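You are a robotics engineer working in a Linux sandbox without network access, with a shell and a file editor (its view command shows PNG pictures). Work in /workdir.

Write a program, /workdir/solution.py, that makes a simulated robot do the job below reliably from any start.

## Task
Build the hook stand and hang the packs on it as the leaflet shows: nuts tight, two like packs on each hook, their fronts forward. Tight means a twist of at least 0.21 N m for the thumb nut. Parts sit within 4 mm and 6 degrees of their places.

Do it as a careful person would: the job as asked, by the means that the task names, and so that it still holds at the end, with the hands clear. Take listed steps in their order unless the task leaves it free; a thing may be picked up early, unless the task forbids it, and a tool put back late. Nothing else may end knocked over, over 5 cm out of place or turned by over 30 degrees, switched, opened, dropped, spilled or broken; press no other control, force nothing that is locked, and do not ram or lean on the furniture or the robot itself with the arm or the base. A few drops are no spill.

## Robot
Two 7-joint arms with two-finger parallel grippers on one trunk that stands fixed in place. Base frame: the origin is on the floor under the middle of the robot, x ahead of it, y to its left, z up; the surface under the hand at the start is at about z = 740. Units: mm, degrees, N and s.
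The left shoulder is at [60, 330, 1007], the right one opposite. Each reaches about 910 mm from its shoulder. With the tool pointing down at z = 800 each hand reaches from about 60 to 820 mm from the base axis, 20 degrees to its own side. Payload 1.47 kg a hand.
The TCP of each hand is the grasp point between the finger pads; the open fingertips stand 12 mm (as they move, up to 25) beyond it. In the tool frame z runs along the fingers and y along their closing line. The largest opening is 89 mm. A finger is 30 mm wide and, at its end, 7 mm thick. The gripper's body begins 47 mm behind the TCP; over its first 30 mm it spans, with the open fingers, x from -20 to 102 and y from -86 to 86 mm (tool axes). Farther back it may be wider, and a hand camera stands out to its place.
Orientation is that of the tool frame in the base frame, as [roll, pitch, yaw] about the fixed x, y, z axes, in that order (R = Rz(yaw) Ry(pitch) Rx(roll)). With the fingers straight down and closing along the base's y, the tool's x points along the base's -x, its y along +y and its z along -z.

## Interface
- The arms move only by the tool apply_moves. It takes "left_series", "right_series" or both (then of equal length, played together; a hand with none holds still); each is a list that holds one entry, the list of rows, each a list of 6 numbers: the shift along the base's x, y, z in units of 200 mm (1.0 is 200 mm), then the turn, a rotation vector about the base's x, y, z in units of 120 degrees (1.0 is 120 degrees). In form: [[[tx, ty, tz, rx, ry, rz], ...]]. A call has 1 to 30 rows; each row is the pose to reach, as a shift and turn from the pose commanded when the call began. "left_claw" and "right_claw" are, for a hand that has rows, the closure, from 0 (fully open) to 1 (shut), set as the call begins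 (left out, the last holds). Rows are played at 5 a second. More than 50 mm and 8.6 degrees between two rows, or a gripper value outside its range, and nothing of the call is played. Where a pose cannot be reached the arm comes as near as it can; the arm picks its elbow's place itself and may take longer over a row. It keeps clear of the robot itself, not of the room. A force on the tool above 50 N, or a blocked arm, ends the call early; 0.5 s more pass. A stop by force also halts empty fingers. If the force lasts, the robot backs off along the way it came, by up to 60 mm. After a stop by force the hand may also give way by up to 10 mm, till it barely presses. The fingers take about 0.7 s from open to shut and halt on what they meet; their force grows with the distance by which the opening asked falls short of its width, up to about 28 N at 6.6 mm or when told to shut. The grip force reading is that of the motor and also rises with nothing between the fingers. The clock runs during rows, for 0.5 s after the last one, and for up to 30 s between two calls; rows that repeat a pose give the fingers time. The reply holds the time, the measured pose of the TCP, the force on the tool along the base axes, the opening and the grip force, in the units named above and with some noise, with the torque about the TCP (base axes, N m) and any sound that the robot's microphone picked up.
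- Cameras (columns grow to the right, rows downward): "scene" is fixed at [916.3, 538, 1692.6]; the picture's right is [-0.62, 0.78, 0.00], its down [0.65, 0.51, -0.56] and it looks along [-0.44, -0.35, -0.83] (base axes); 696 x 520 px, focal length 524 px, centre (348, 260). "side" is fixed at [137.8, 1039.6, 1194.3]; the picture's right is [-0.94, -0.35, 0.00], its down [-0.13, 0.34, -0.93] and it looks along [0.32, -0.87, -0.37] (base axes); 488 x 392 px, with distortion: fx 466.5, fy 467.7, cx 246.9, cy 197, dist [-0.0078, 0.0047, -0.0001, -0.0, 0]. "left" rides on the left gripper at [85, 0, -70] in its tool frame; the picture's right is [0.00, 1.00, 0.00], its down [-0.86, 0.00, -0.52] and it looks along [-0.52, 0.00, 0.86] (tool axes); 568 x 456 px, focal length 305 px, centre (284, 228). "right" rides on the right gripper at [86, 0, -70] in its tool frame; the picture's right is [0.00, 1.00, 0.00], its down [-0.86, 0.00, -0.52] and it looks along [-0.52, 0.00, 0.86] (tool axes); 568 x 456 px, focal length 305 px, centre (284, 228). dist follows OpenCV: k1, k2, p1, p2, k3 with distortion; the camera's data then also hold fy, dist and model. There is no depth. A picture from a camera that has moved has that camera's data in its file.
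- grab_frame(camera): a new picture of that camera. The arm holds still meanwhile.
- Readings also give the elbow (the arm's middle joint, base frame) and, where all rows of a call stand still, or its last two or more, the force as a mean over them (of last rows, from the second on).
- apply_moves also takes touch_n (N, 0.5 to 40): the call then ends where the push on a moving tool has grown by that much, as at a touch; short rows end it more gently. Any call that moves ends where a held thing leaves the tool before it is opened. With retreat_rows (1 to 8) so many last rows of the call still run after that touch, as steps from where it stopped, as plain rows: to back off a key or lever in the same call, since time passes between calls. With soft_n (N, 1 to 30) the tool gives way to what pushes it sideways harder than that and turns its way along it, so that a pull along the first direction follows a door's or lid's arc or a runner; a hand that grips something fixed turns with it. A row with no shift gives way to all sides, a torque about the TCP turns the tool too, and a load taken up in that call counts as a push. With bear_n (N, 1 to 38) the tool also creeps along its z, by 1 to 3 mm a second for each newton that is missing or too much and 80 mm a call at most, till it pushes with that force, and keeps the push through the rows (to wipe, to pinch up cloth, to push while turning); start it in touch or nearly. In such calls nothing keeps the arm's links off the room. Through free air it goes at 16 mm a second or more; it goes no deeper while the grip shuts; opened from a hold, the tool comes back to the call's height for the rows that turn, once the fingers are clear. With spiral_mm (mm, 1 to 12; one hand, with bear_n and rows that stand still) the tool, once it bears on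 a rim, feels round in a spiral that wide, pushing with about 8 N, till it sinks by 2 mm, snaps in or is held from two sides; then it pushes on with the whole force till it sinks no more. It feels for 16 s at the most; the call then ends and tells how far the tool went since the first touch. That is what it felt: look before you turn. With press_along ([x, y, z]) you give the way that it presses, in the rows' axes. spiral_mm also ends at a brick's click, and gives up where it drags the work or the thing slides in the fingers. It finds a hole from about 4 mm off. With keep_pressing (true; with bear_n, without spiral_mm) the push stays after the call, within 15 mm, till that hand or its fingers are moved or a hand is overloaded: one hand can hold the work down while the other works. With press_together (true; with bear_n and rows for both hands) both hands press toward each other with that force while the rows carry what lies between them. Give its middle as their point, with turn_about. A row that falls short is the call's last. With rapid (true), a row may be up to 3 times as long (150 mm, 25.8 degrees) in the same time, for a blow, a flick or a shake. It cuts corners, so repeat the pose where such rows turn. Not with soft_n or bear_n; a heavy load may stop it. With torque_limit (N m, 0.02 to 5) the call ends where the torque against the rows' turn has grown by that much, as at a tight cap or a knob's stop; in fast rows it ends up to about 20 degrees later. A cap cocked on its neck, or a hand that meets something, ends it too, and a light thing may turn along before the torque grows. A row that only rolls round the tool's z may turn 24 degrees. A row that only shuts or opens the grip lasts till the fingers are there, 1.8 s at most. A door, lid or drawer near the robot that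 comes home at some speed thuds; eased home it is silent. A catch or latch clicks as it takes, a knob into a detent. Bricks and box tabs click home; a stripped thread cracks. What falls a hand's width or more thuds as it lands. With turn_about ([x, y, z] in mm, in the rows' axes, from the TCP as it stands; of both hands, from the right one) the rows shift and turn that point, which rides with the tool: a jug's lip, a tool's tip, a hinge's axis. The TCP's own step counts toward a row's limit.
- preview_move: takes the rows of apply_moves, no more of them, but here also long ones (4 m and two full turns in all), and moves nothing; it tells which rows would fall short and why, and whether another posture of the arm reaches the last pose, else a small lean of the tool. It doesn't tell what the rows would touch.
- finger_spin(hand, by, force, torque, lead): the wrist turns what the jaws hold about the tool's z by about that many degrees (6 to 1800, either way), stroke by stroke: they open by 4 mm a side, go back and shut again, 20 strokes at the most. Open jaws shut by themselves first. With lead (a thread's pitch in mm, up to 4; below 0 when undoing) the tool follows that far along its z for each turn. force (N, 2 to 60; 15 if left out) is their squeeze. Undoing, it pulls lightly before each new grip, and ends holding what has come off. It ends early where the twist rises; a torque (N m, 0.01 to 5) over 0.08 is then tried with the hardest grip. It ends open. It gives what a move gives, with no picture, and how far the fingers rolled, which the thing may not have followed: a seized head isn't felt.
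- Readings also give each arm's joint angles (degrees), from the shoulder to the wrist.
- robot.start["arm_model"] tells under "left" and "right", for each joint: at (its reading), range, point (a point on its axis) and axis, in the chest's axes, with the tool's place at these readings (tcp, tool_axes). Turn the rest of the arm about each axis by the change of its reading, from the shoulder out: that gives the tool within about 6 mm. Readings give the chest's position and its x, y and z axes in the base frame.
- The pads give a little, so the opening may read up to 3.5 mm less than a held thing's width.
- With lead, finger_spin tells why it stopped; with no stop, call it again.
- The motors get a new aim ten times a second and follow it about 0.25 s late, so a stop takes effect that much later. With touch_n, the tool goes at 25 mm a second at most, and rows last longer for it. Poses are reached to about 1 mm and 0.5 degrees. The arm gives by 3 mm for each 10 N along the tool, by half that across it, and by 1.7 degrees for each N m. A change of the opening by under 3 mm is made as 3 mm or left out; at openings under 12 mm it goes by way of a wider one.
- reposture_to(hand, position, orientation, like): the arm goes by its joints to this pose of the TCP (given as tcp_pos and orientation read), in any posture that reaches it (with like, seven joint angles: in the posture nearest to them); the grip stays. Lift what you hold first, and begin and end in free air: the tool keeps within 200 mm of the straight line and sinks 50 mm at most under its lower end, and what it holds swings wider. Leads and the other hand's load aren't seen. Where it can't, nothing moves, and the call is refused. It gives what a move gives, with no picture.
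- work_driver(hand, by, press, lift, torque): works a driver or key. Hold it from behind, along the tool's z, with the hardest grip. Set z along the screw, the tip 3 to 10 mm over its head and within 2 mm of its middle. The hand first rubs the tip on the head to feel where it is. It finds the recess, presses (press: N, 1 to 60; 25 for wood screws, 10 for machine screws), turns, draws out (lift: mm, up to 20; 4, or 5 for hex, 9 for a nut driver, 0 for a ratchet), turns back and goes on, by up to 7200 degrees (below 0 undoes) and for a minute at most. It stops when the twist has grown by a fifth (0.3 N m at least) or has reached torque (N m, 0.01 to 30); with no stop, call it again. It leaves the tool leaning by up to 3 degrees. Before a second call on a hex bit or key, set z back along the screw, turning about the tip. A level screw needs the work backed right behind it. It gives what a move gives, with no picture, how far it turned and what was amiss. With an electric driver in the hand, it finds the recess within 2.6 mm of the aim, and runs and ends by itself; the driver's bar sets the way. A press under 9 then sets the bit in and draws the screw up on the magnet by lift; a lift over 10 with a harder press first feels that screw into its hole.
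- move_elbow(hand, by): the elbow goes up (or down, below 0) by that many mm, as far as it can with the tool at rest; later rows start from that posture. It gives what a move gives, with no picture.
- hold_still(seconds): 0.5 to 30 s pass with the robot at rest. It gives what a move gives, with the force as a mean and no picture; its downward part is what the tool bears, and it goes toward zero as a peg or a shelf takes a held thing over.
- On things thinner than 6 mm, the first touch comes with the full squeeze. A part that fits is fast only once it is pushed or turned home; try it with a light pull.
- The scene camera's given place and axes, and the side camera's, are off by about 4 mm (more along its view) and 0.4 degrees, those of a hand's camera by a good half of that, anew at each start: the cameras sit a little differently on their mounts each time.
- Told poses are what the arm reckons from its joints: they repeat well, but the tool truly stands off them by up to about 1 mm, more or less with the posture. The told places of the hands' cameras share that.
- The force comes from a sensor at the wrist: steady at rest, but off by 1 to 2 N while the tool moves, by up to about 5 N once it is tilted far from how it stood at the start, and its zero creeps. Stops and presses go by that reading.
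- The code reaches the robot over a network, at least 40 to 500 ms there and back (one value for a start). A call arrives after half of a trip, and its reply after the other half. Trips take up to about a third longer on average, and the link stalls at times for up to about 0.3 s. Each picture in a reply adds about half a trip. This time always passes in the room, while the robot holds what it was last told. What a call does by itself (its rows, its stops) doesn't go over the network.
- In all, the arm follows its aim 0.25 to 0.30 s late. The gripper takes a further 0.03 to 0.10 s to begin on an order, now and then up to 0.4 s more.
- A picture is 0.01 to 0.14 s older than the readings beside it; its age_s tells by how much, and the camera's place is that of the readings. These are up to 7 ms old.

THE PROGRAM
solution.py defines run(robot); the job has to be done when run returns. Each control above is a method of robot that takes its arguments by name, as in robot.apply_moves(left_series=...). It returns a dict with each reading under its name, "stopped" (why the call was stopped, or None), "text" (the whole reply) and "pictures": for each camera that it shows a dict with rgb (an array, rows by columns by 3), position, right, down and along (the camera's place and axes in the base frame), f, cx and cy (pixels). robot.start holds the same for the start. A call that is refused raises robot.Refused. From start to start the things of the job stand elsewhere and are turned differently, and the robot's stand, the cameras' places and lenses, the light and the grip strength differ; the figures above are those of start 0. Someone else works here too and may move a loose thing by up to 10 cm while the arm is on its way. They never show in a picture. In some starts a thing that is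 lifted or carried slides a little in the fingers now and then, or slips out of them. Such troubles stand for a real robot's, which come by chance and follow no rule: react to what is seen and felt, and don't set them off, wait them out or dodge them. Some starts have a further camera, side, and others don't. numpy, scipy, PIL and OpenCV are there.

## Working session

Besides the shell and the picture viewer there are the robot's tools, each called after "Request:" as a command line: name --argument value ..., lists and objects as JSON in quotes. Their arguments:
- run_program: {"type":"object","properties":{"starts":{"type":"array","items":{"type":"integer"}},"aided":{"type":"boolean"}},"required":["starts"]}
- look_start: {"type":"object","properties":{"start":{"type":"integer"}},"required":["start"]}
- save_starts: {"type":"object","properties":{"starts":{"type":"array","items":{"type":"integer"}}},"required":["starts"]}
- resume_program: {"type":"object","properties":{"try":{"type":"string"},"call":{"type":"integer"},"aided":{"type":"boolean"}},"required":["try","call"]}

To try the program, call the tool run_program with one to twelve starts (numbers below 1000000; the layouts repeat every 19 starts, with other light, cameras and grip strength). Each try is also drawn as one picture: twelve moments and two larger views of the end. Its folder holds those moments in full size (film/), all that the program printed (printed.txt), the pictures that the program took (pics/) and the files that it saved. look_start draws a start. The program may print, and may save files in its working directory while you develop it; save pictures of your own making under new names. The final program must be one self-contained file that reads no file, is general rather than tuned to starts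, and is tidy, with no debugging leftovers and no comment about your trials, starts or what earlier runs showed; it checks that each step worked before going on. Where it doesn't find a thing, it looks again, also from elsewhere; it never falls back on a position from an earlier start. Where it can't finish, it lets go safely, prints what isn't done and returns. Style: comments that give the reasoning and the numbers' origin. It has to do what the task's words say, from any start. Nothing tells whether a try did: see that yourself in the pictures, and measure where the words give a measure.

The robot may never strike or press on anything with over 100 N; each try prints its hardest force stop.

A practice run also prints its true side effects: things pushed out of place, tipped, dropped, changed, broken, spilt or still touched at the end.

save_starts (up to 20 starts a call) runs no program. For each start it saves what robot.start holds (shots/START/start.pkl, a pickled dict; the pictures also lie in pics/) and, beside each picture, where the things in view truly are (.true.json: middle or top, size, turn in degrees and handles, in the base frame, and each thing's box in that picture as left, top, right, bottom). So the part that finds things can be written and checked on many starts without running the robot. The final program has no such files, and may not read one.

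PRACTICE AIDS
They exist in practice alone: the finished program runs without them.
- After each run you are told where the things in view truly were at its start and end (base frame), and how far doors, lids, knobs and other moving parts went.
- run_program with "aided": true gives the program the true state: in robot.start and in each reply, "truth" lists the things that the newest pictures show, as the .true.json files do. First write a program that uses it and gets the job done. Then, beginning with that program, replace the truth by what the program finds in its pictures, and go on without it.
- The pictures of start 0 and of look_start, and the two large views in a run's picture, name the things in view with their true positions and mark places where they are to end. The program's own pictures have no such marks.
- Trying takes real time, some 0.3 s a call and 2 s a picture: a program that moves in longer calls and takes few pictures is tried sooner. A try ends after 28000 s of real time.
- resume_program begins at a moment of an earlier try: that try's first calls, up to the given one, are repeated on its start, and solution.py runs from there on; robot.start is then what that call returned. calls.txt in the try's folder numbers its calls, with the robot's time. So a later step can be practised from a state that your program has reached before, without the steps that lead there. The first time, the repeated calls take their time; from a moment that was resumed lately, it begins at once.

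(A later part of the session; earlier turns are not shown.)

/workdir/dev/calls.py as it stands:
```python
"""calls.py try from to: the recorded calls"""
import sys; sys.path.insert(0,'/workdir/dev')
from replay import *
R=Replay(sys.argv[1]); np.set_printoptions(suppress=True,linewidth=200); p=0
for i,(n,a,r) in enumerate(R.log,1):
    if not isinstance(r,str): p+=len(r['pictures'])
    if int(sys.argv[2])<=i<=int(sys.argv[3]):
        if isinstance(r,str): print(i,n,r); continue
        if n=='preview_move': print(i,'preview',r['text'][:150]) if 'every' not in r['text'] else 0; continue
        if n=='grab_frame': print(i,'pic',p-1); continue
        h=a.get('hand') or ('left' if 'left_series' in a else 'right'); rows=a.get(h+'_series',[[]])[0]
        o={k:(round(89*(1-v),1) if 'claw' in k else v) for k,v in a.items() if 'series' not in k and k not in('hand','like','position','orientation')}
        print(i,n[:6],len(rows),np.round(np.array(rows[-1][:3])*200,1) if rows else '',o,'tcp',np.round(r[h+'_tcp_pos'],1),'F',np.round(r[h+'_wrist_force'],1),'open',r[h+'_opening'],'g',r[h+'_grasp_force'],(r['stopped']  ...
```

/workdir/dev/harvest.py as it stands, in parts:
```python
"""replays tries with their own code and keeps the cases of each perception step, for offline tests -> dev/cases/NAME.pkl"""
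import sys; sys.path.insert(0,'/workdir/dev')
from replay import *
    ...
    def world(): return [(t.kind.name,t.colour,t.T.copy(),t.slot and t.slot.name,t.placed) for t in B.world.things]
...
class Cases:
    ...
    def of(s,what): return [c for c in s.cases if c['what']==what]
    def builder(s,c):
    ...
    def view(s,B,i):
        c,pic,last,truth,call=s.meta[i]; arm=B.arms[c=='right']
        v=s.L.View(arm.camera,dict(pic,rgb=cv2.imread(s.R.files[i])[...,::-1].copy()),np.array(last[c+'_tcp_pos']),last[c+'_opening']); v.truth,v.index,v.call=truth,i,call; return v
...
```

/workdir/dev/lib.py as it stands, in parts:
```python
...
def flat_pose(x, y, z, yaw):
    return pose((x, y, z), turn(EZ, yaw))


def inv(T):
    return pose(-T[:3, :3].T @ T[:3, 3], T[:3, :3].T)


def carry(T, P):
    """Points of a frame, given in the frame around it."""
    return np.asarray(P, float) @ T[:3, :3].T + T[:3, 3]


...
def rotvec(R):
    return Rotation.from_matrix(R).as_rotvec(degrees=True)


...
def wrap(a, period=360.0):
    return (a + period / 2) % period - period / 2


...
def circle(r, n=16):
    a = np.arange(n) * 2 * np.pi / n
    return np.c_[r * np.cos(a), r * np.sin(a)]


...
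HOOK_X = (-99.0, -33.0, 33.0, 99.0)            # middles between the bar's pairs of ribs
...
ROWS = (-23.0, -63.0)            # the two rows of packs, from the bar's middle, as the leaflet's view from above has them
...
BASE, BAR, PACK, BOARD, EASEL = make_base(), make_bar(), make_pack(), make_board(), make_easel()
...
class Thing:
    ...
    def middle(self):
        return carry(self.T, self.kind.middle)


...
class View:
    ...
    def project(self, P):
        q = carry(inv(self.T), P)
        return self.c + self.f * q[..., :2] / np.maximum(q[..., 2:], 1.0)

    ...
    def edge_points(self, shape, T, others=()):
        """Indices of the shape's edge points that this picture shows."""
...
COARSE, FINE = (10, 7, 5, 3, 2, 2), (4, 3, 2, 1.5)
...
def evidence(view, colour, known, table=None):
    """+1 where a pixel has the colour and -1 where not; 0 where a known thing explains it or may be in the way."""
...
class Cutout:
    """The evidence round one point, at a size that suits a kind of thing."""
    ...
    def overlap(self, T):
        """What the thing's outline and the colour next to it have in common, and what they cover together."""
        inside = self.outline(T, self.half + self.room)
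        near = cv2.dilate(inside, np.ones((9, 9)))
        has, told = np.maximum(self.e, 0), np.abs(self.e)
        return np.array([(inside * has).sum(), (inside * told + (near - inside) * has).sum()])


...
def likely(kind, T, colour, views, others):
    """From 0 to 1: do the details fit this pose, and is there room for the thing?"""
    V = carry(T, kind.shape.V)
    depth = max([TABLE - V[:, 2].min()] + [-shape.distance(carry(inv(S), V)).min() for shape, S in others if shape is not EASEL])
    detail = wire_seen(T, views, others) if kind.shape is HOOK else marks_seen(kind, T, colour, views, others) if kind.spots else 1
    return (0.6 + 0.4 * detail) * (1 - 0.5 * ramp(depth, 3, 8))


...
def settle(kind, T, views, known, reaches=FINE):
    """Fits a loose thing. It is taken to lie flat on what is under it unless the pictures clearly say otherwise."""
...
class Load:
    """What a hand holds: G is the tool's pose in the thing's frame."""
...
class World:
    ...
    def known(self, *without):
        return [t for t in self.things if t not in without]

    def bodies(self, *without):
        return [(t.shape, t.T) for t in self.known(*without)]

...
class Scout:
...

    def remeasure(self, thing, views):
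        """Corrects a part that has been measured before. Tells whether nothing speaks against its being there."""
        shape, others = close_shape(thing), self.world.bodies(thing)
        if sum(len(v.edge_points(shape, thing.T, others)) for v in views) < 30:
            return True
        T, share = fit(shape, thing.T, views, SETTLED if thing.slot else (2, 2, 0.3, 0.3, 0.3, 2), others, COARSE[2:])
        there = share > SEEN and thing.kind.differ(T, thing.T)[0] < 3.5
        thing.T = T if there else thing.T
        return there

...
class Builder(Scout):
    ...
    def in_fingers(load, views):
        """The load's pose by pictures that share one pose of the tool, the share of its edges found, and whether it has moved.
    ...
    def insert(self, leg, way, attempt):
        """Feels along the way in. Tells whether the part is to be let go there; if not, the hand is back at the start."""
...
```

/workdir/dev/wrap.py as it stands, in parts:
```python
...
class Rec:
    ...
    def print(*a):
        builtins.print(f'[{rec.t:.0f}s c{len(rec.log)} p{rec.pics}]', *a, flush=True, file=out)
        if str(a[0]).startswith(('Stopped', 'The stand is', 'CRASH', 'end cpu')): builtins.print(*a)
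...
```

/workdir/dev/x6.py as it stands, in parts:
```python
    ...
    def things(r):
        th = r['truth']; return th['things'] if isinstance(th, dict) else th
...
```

View /tmp/a.png

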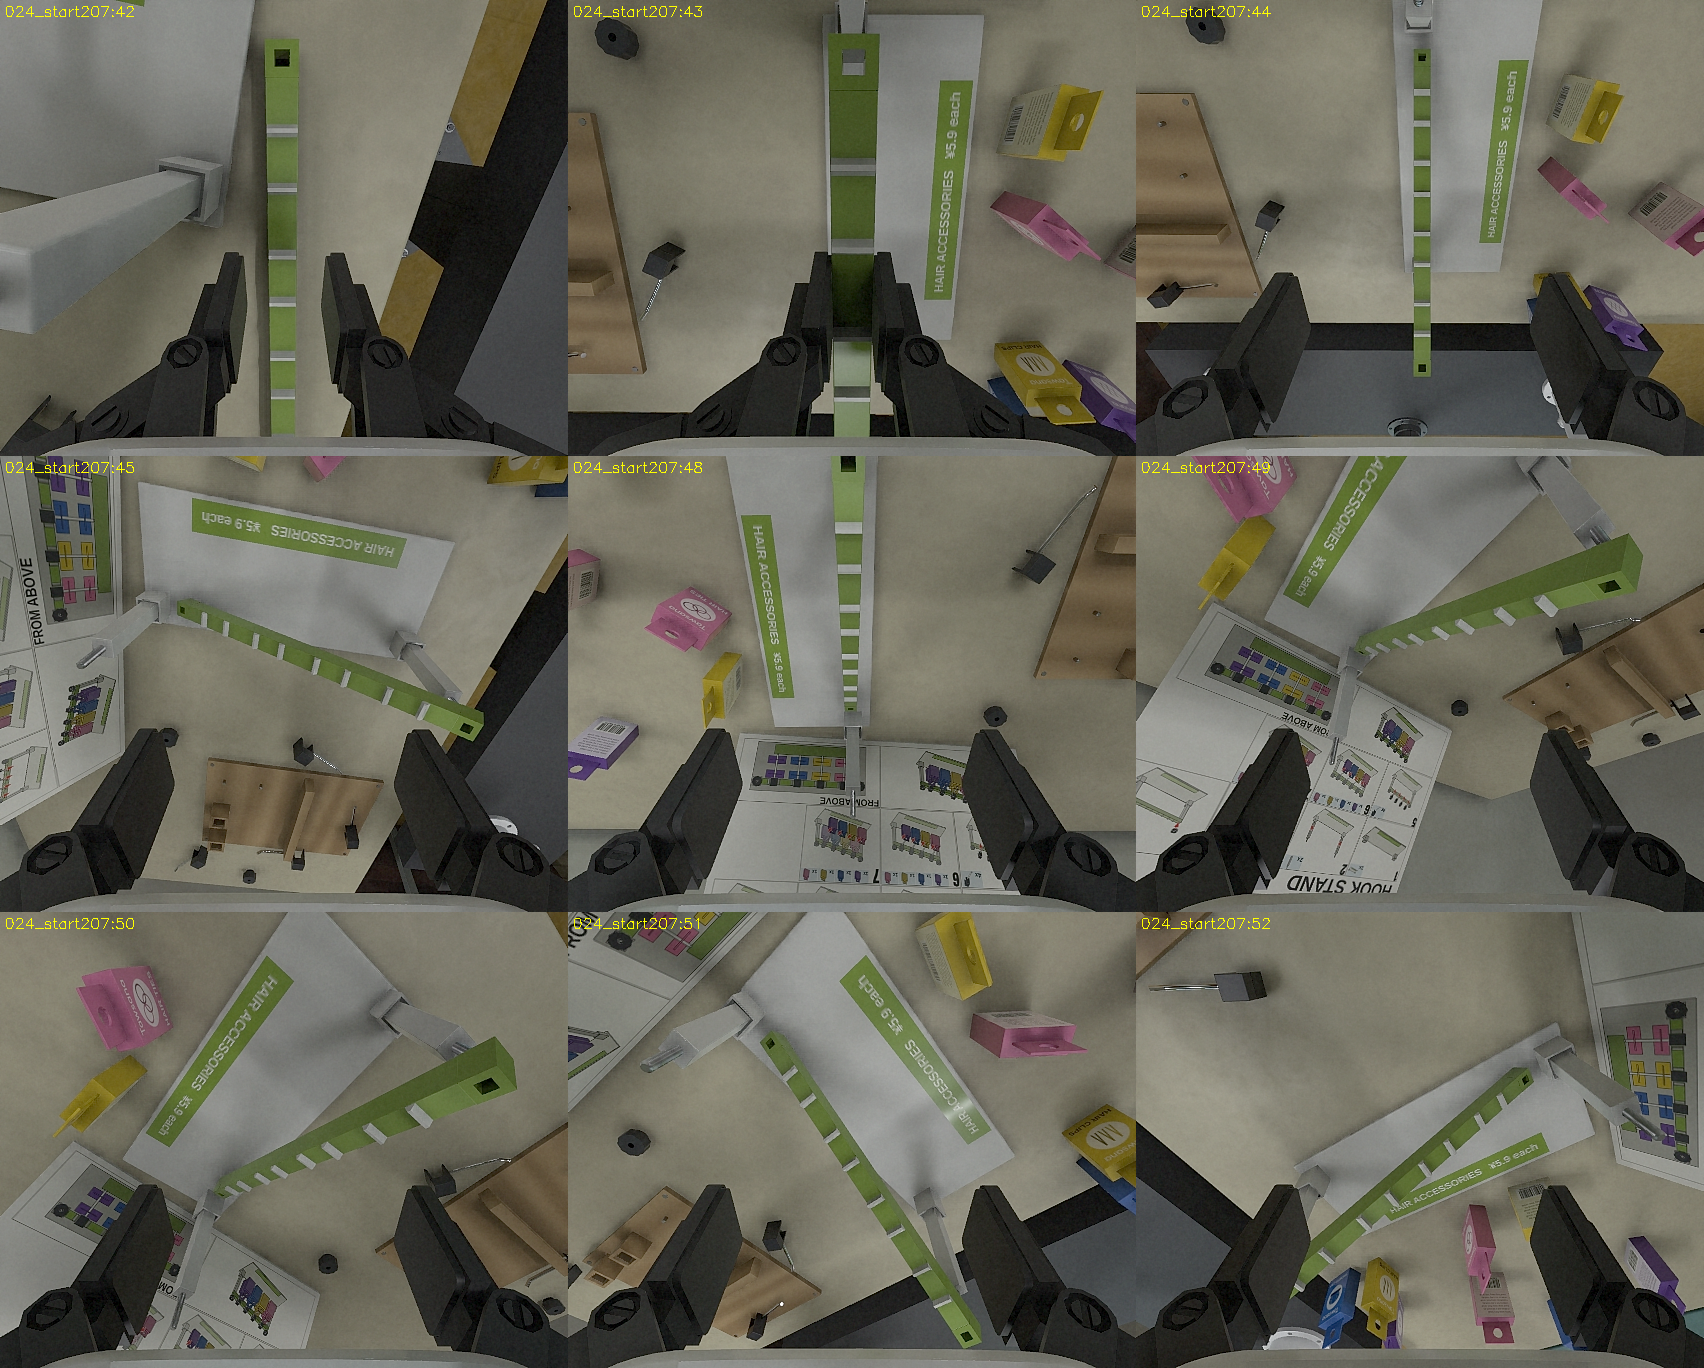

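```bash
cd /workdir && python dev/harvest.py 024_start207:330 024_start201 024_start200 && cat > /tmp/t.py <<'EOF'
import sys,time; sys.path.insert(0,'/workdir/dev')
from harvest import *
import lib as L
from lib import *
np.set_printoptions(suppress=True,linewidth=200,precision=2)
C=Cases('024_start207',L)
c=[c for c in C.of('grip') if c['view']==43][0]
B=C.builder(c); v=C.view(B,43); t=B.world.things[c['thing']]
load=Load(t,c['G'],16); T,share,slid=B.in_fingers(load,[v]); taken=v.tool@inv(c['G'])
print(share,slid,(inv(taken)@T)[:3,3],rotvec((inv(taken)@T)[:3,:3]),carry(taken,BAR.middle),[x for x in v.truth if 'cross' in x['name']])
v0=C.view(B,42); c0=[c for c in C.of('remeasure') if c['views']==[42]][0]; print(carry(c0['T'],BAR.middle),[x for x in v0.truth if 'cross' in x['name']])
def draw(v,items):
    im=cv2.resize(gam(v.rgb),None,fx=2,fy=2,interpolation=cv2.INTER_CUBIC)
    for sh,T,col in items:
        for uv in v.project(carry(T,sh.P[v.edge_points(sh,T)])): cv2.circle(im,np.int32(uv*2+0.5),1,col,-1)
    return im[:,350:800]
cv2.imwrite('/tmp/a.png',np.hstack([draw(v0,[(BAR,c0['T'],(255,0,0))]),draw(v,[(BAR,taken,(255,0,0))]),draw(v,[])])[...,::-1])
EOF
python /tmp/t.py
```

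```text
024_start207 44 330 726
024_start201 193 737 740
024_start200 193 688 690
0.8685131 False [ 0.01  0.18 -0.21] [-0.02 -0.03 -0.38] [506.21 -25.39 932.  ] [{'name': 'crossbar', 'centre': [441.0, -26.0, 933.0], 'size': [308.0, 16.0, 24.0], 'yaw': -179.0, 'tilt': 0, 'foot_top_z': [920.0, 945.0]}]
[309.16 -16.84 752.03] [{'name': 'crossbar', 'centre': [296.0, 47.0, 752.0], 'size': [308.0, 16.0, 24.0], 'yaw': 102.0, 'tilt': 0, 'foot_top_z': [740.0, 764.0]}]
```

View /tmp/a.png

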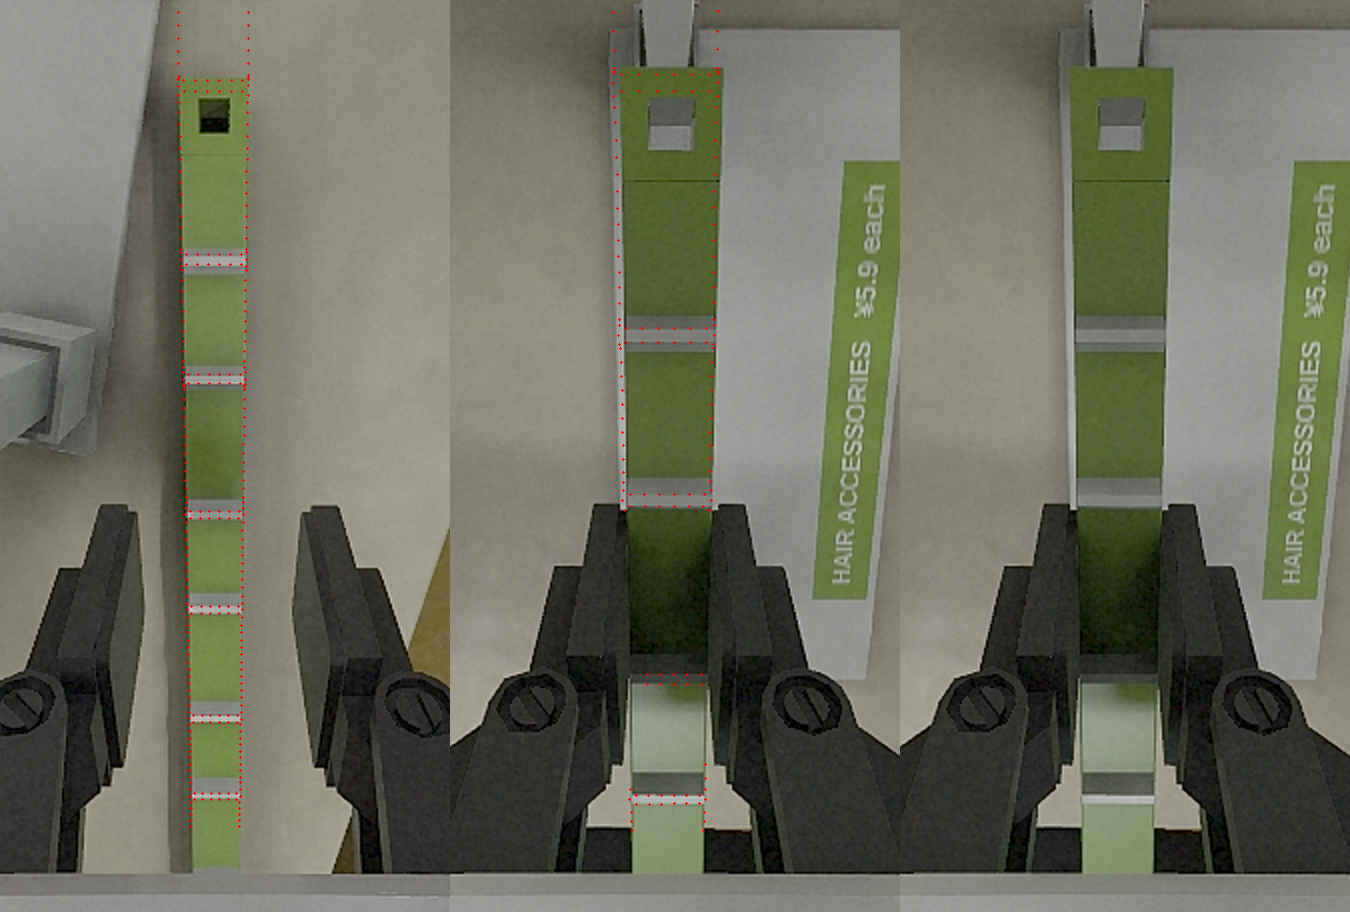

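```bash
cd /workdir && cat > /tmp/t.py <<'EOF'
import sys,time; sys.path.insert(0,'/workdir/dev')
from harvest import *
import lib as L
from lib import *
np.set_printoptions(suppress=True,linewidth=200,precision=2)
C=Cases('024_start207',L)
c=[c for c in C.of('locate') if c['world'][c['thing']][0]=='bar'][0]
B=C.builder(c); vs=[C.view(B,i) for i in c['views']]; t=B.world.things[c['thing']]; known=B.world.known(t); others=B.world.bodies(t)
print(t.middle, carry(c['T'],BAR.middle))
maps=[evidence(v,'green',known,B.world.table) for v in vs]
point=np.r_[t.middle[:2],750]; cut=[Cutout(v,m,t.kind,point,75) for v,m in zip(vs,maps)]
for T in (t.T,c['T']):
    T,share=settle(t.kind,T,vs,known,COARSE[1:]); print(carry(T,BAR.middle),share,likely(t.kind,T,'green',vs,others),[x.overlap(T) for x in cut])
def draw(v,items):
    im=gam(v.rgb).copy()
    for sh,T,col in items:
        for uv in v.project(carry(T,sh.P[v.edge_points(sh,T)])): cv2.circle(im,np.int32(uv+0.5),0,col,-1)
    return im
cv2.imwrite('/tmp/a.png',np.vstack([np.hstack([draw(v,[(BAR,t.T,(255,0,0))]),draw(v,[(BAR,c['T'],(0,0,255))]),np.uint8(127+127*m)[...,None].repeat(3,2)]) for v,m in zip(vs,maps)])[...,::-1])
EOF
python /tmp/t.py
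```

```text
[294.08  47.53 750.  ] [308.54 -17.16 752.1 ]
[295.07  47.5  752.1 ] 0.9011854 0.9975142509974628 [array([348.45, 644.03], dtype=float32), array([385.84, 546.98], dtype=float32)]
[308.54 -17.16 752.1 ] 0.8463548 0.9966309101533777 [array([271.26, 396.8 ], dtype=float32), array([351.36, 513.7 ], dtype=float32)]
```

View /tmp/a.png

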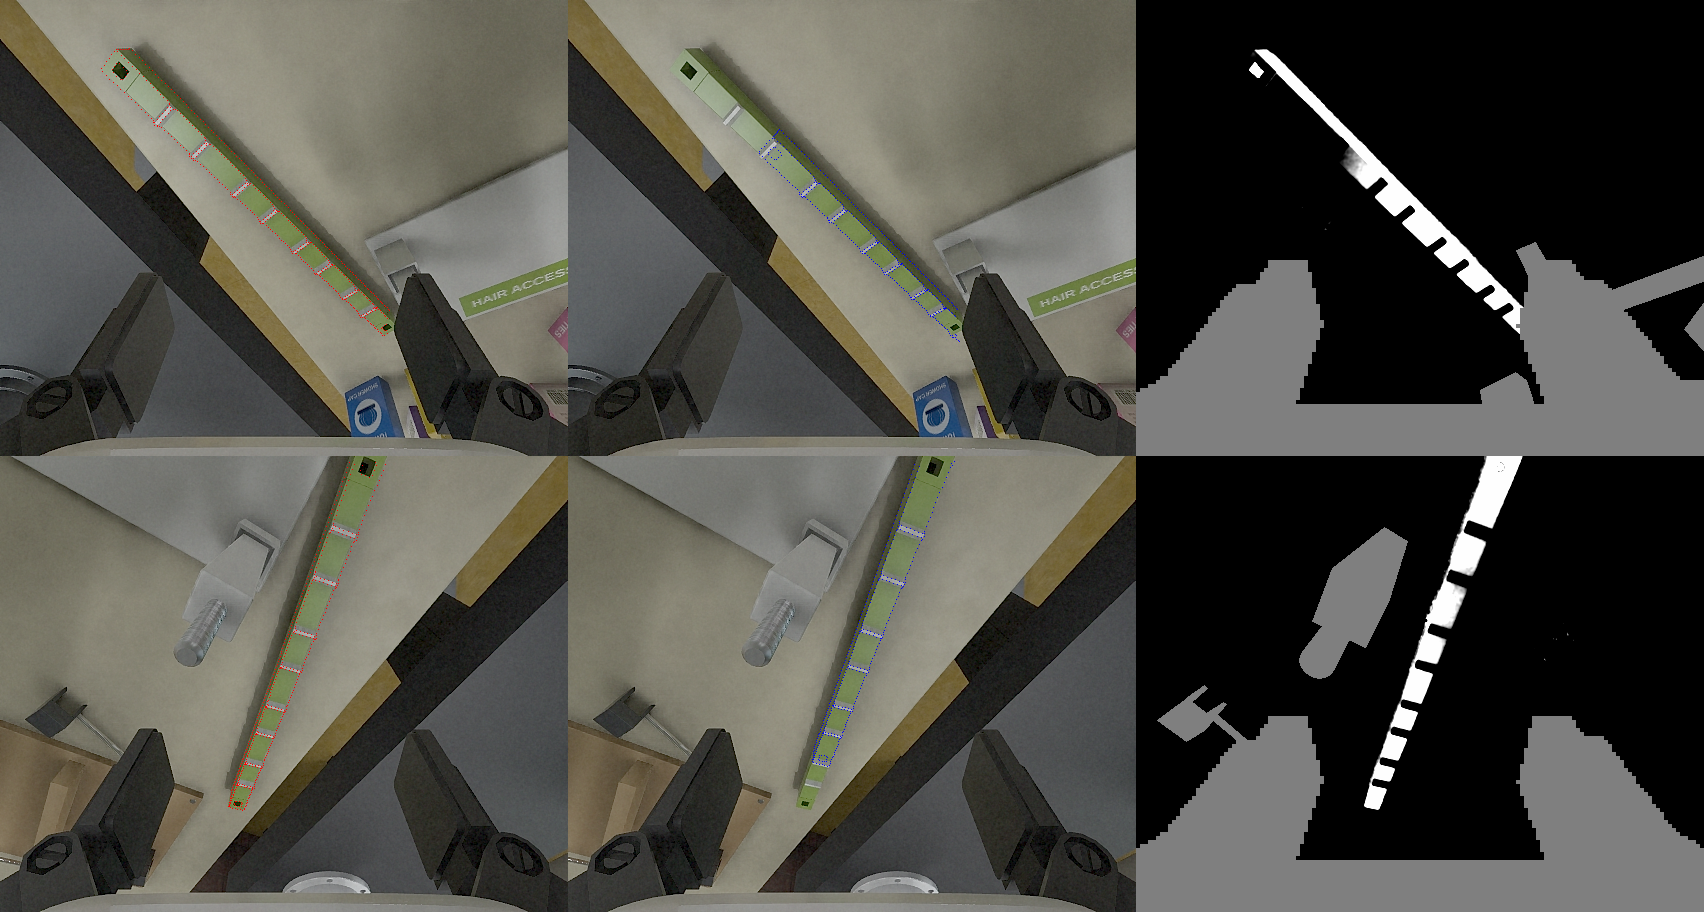

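```bash
cd /workdir && cat > dev/t_series.py <<'EOF'
"""hung packs over time, by the truth"""
import sys,pickle; sys.path.insert(0,'/workdir/dev')
from lib import *
for name in sys.argv[1:]:
    d=pickle.load(open(f'/workdir/runs/{name}/rec.pkl','rb')); b=[t for t in d['start']['truth'] if 'base' in t['name']][0]; B=flat_pose(*b['centre'][:2],740,b['yaw']); last={}; p=-1
    for i,(n,k,r) in enumerate(d['log'],1):
        if isinstance(r,str) or not r.get('pictures'): continue
        p+=1; out=[]
        for t in r.get('truth') or []:
            if 'pack' in t['name']:
                q=carry(inv(B),t['centre'])-(0,45,0); row=int(q[1]<-43); j=np.argmin(abs(np.array(HOOK_X)-q[0]))
                if 95<q[2]<106 and abs(q[1]-ROWS[row])<10:
                    s=f"({q[0]-HOOK_X[j]:.0f},{q[1]-ROWS[row]:.0f}|{wrap(t['yaw']-b['yaw']):.0f},{t['tilt']})"
                    if last.get((row,j))!=s: last[row,j]=s; out.append('BF'[row]+str(j+1)+s)
        if out: print(name,'c',i,'p',p,*out)
EOF
python dev/t_series.py 024_start200 024_start204; python dev/calls.py 024_start200 590 620
```

```text
024_start200 c 449 p 99 B1(0,0|0,1)
024_start200 c 486 p 108 B1(-1,1|-2,2) B2(-1,1|0,1)
024_start200 c 523 p 117 B3(0,1|-1,1)
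024_start200 c 555 p 124 B3(1,0|0,2) B4(-2,0|0,1)
024_start200 c 584 p 130 F1(-1,0|0,1)
024_start200 c 612 p 136 F1(-2,1|-6,3) B2(-1,2|0,1) F2(-1,0|0,1)
024_start200 c 639 p 142 F1(-2,1|-6,4) B2(-1,1|0,1) F2(-2,1|-2,3) F3(0,0|-1,1)
024_start200 c 666 p 148 F3(-1,0|-1,3) B3(0,0|0,2) F4(-2,1|0,1)
024_start204 c 446 p 98 B1(1,1|0,1)
024_start204 c 485 p 107 B1(1,1|-1,1) B2(2,0|0,1)
024_start204 c 521 p 115 B2(1,1|-1,3) B3(1,1|0,1)
024_start204 c 560 p 124 B3(0,2|-2,2) B4(2,0|-1,1)
024_start204 c 591 p 131 F1(1,1|0,1) B3(0,1|-2,3)
024_start204 c 641 p 141 F1(0,1|-1,2) F2(1,1|0,1)
024_start204 c 669 p 147 F2(-0,1|-1,3) F3(1,0|0,1)
024_start204 c 697 p 153 F2(-0,1|-1,4) F3(1,0|-1,2) F4(2,1|0,1)
590 pic 132
592 apply_ 15 [ -3.4 -19.   -0. ] {} tcp [ 632.8 -273.6  882.5] F [-0.3  0.2  0. ] open 88.9 g 0.1  
593 pic 133
594 apply_ 2 [0. 0. 0.] {'right_claw': 67.8} tcp [ 632.8 -273.7  882.5] F [-0.3  0.  -0.1] open 67.9 g 0.0  
596 apply_ 12 [-36.9 -32.5 -20.2] {} tcp [ 596.4 -306.3  861.8] F [-1.3  1.2  0.2] open 67.9 g 0.0  
597 pic 134
598 apply_ 13 [ 20.   27.9 -43.8] {'touch_n': 5} tcp [ 616.  -277.8  818.4] F [-1.3  1.1  0. ] open 67.9 g 0.0  
599 apply_ 2 [0. 0. 0.] {'right_claw': 43.8} tcp [ 615.8 -278.   817.7] F [-1.2  1.2  0.1] open 51.1 g 15.6  
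600 apply_ 7 [ 0.  0. 42.] {'touch_n': 8} tcp [ 615.9 -278.7  859.9] F [-1.5  1.2 -0.2] open 51.1 g 16.1  
602 apply_ 26 [-76.4 129.4 150. ] {} tcp [ 539.7 -149.2 1009.7] F [-1.2  0.5 -0.3] open 51.1 g 15.1  
603 apply_ 25 [-102.2   93.8 -134.4] {} tcp [437.7 -55.2 875.7] F [-0.9 -0.2  0. ] open 51.1 g 15.6  
604 pic 135
605 apply_ 20 [39.7  0.  -7.9] {'touch_n': 2.5} tcp [477.2 -54.7 868.1] F [-0.3 -0.3  1.3] open 51.1 g 15.8  
606 apply_ 2 [0. 0. 0.] {'right_claw': 56.3} tcp [477.2 -54.8 868.1] F [-0.7 -0.2  0. ] open 56.6 g 0.0  
607 apply_ 5 [-9.4  0.  11.7] {} tcp [467.6 -55.6 879.1] F [-0.6 -0.1  0.1] open 56.6 g 0.1  
608 apply_ 3 [-25.1   0.1  31.1] {} tcp [442.8 -54.7 910.6] F [-0.6 -0.3  0.1] open 56.6 g 0.1  
609 apply_ 2 [0. 0. 0.] {'right_claw': 89.0} tcp [442.9 -54.7 910.6] F [-0.8 -0.3  0.1] open 88.9 g 0.0  
611 apply_ 7 [42.9  3.6 21.7] {} tcp [485.3 -50.8 932.8] F [-0.3  0.1  0. ] open 88.9 g 0.1  
612 pic 136
614 apply_ 17 [  2.9 -12.1  -0. ] {} tcp [488.7 -63.7 932.4] F [-0.6  0.5 -0.1] open 88.9 g 0.1  
615 pic 137
617 apply_ 17 [  31.4 -488.1  -50.4] {} tcp [ 519.5 -551.6  882. ] F [-0.3  0.1  0. ] open 88.9 g 0.1  
618 pic 138
620 apply_ 10 [35.7 15.6 -9.9] {} tcp [ 555.7 -535.9  872. ] F [ 0.1 -0.7  0.3] open 88.9 g 0.1  
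```

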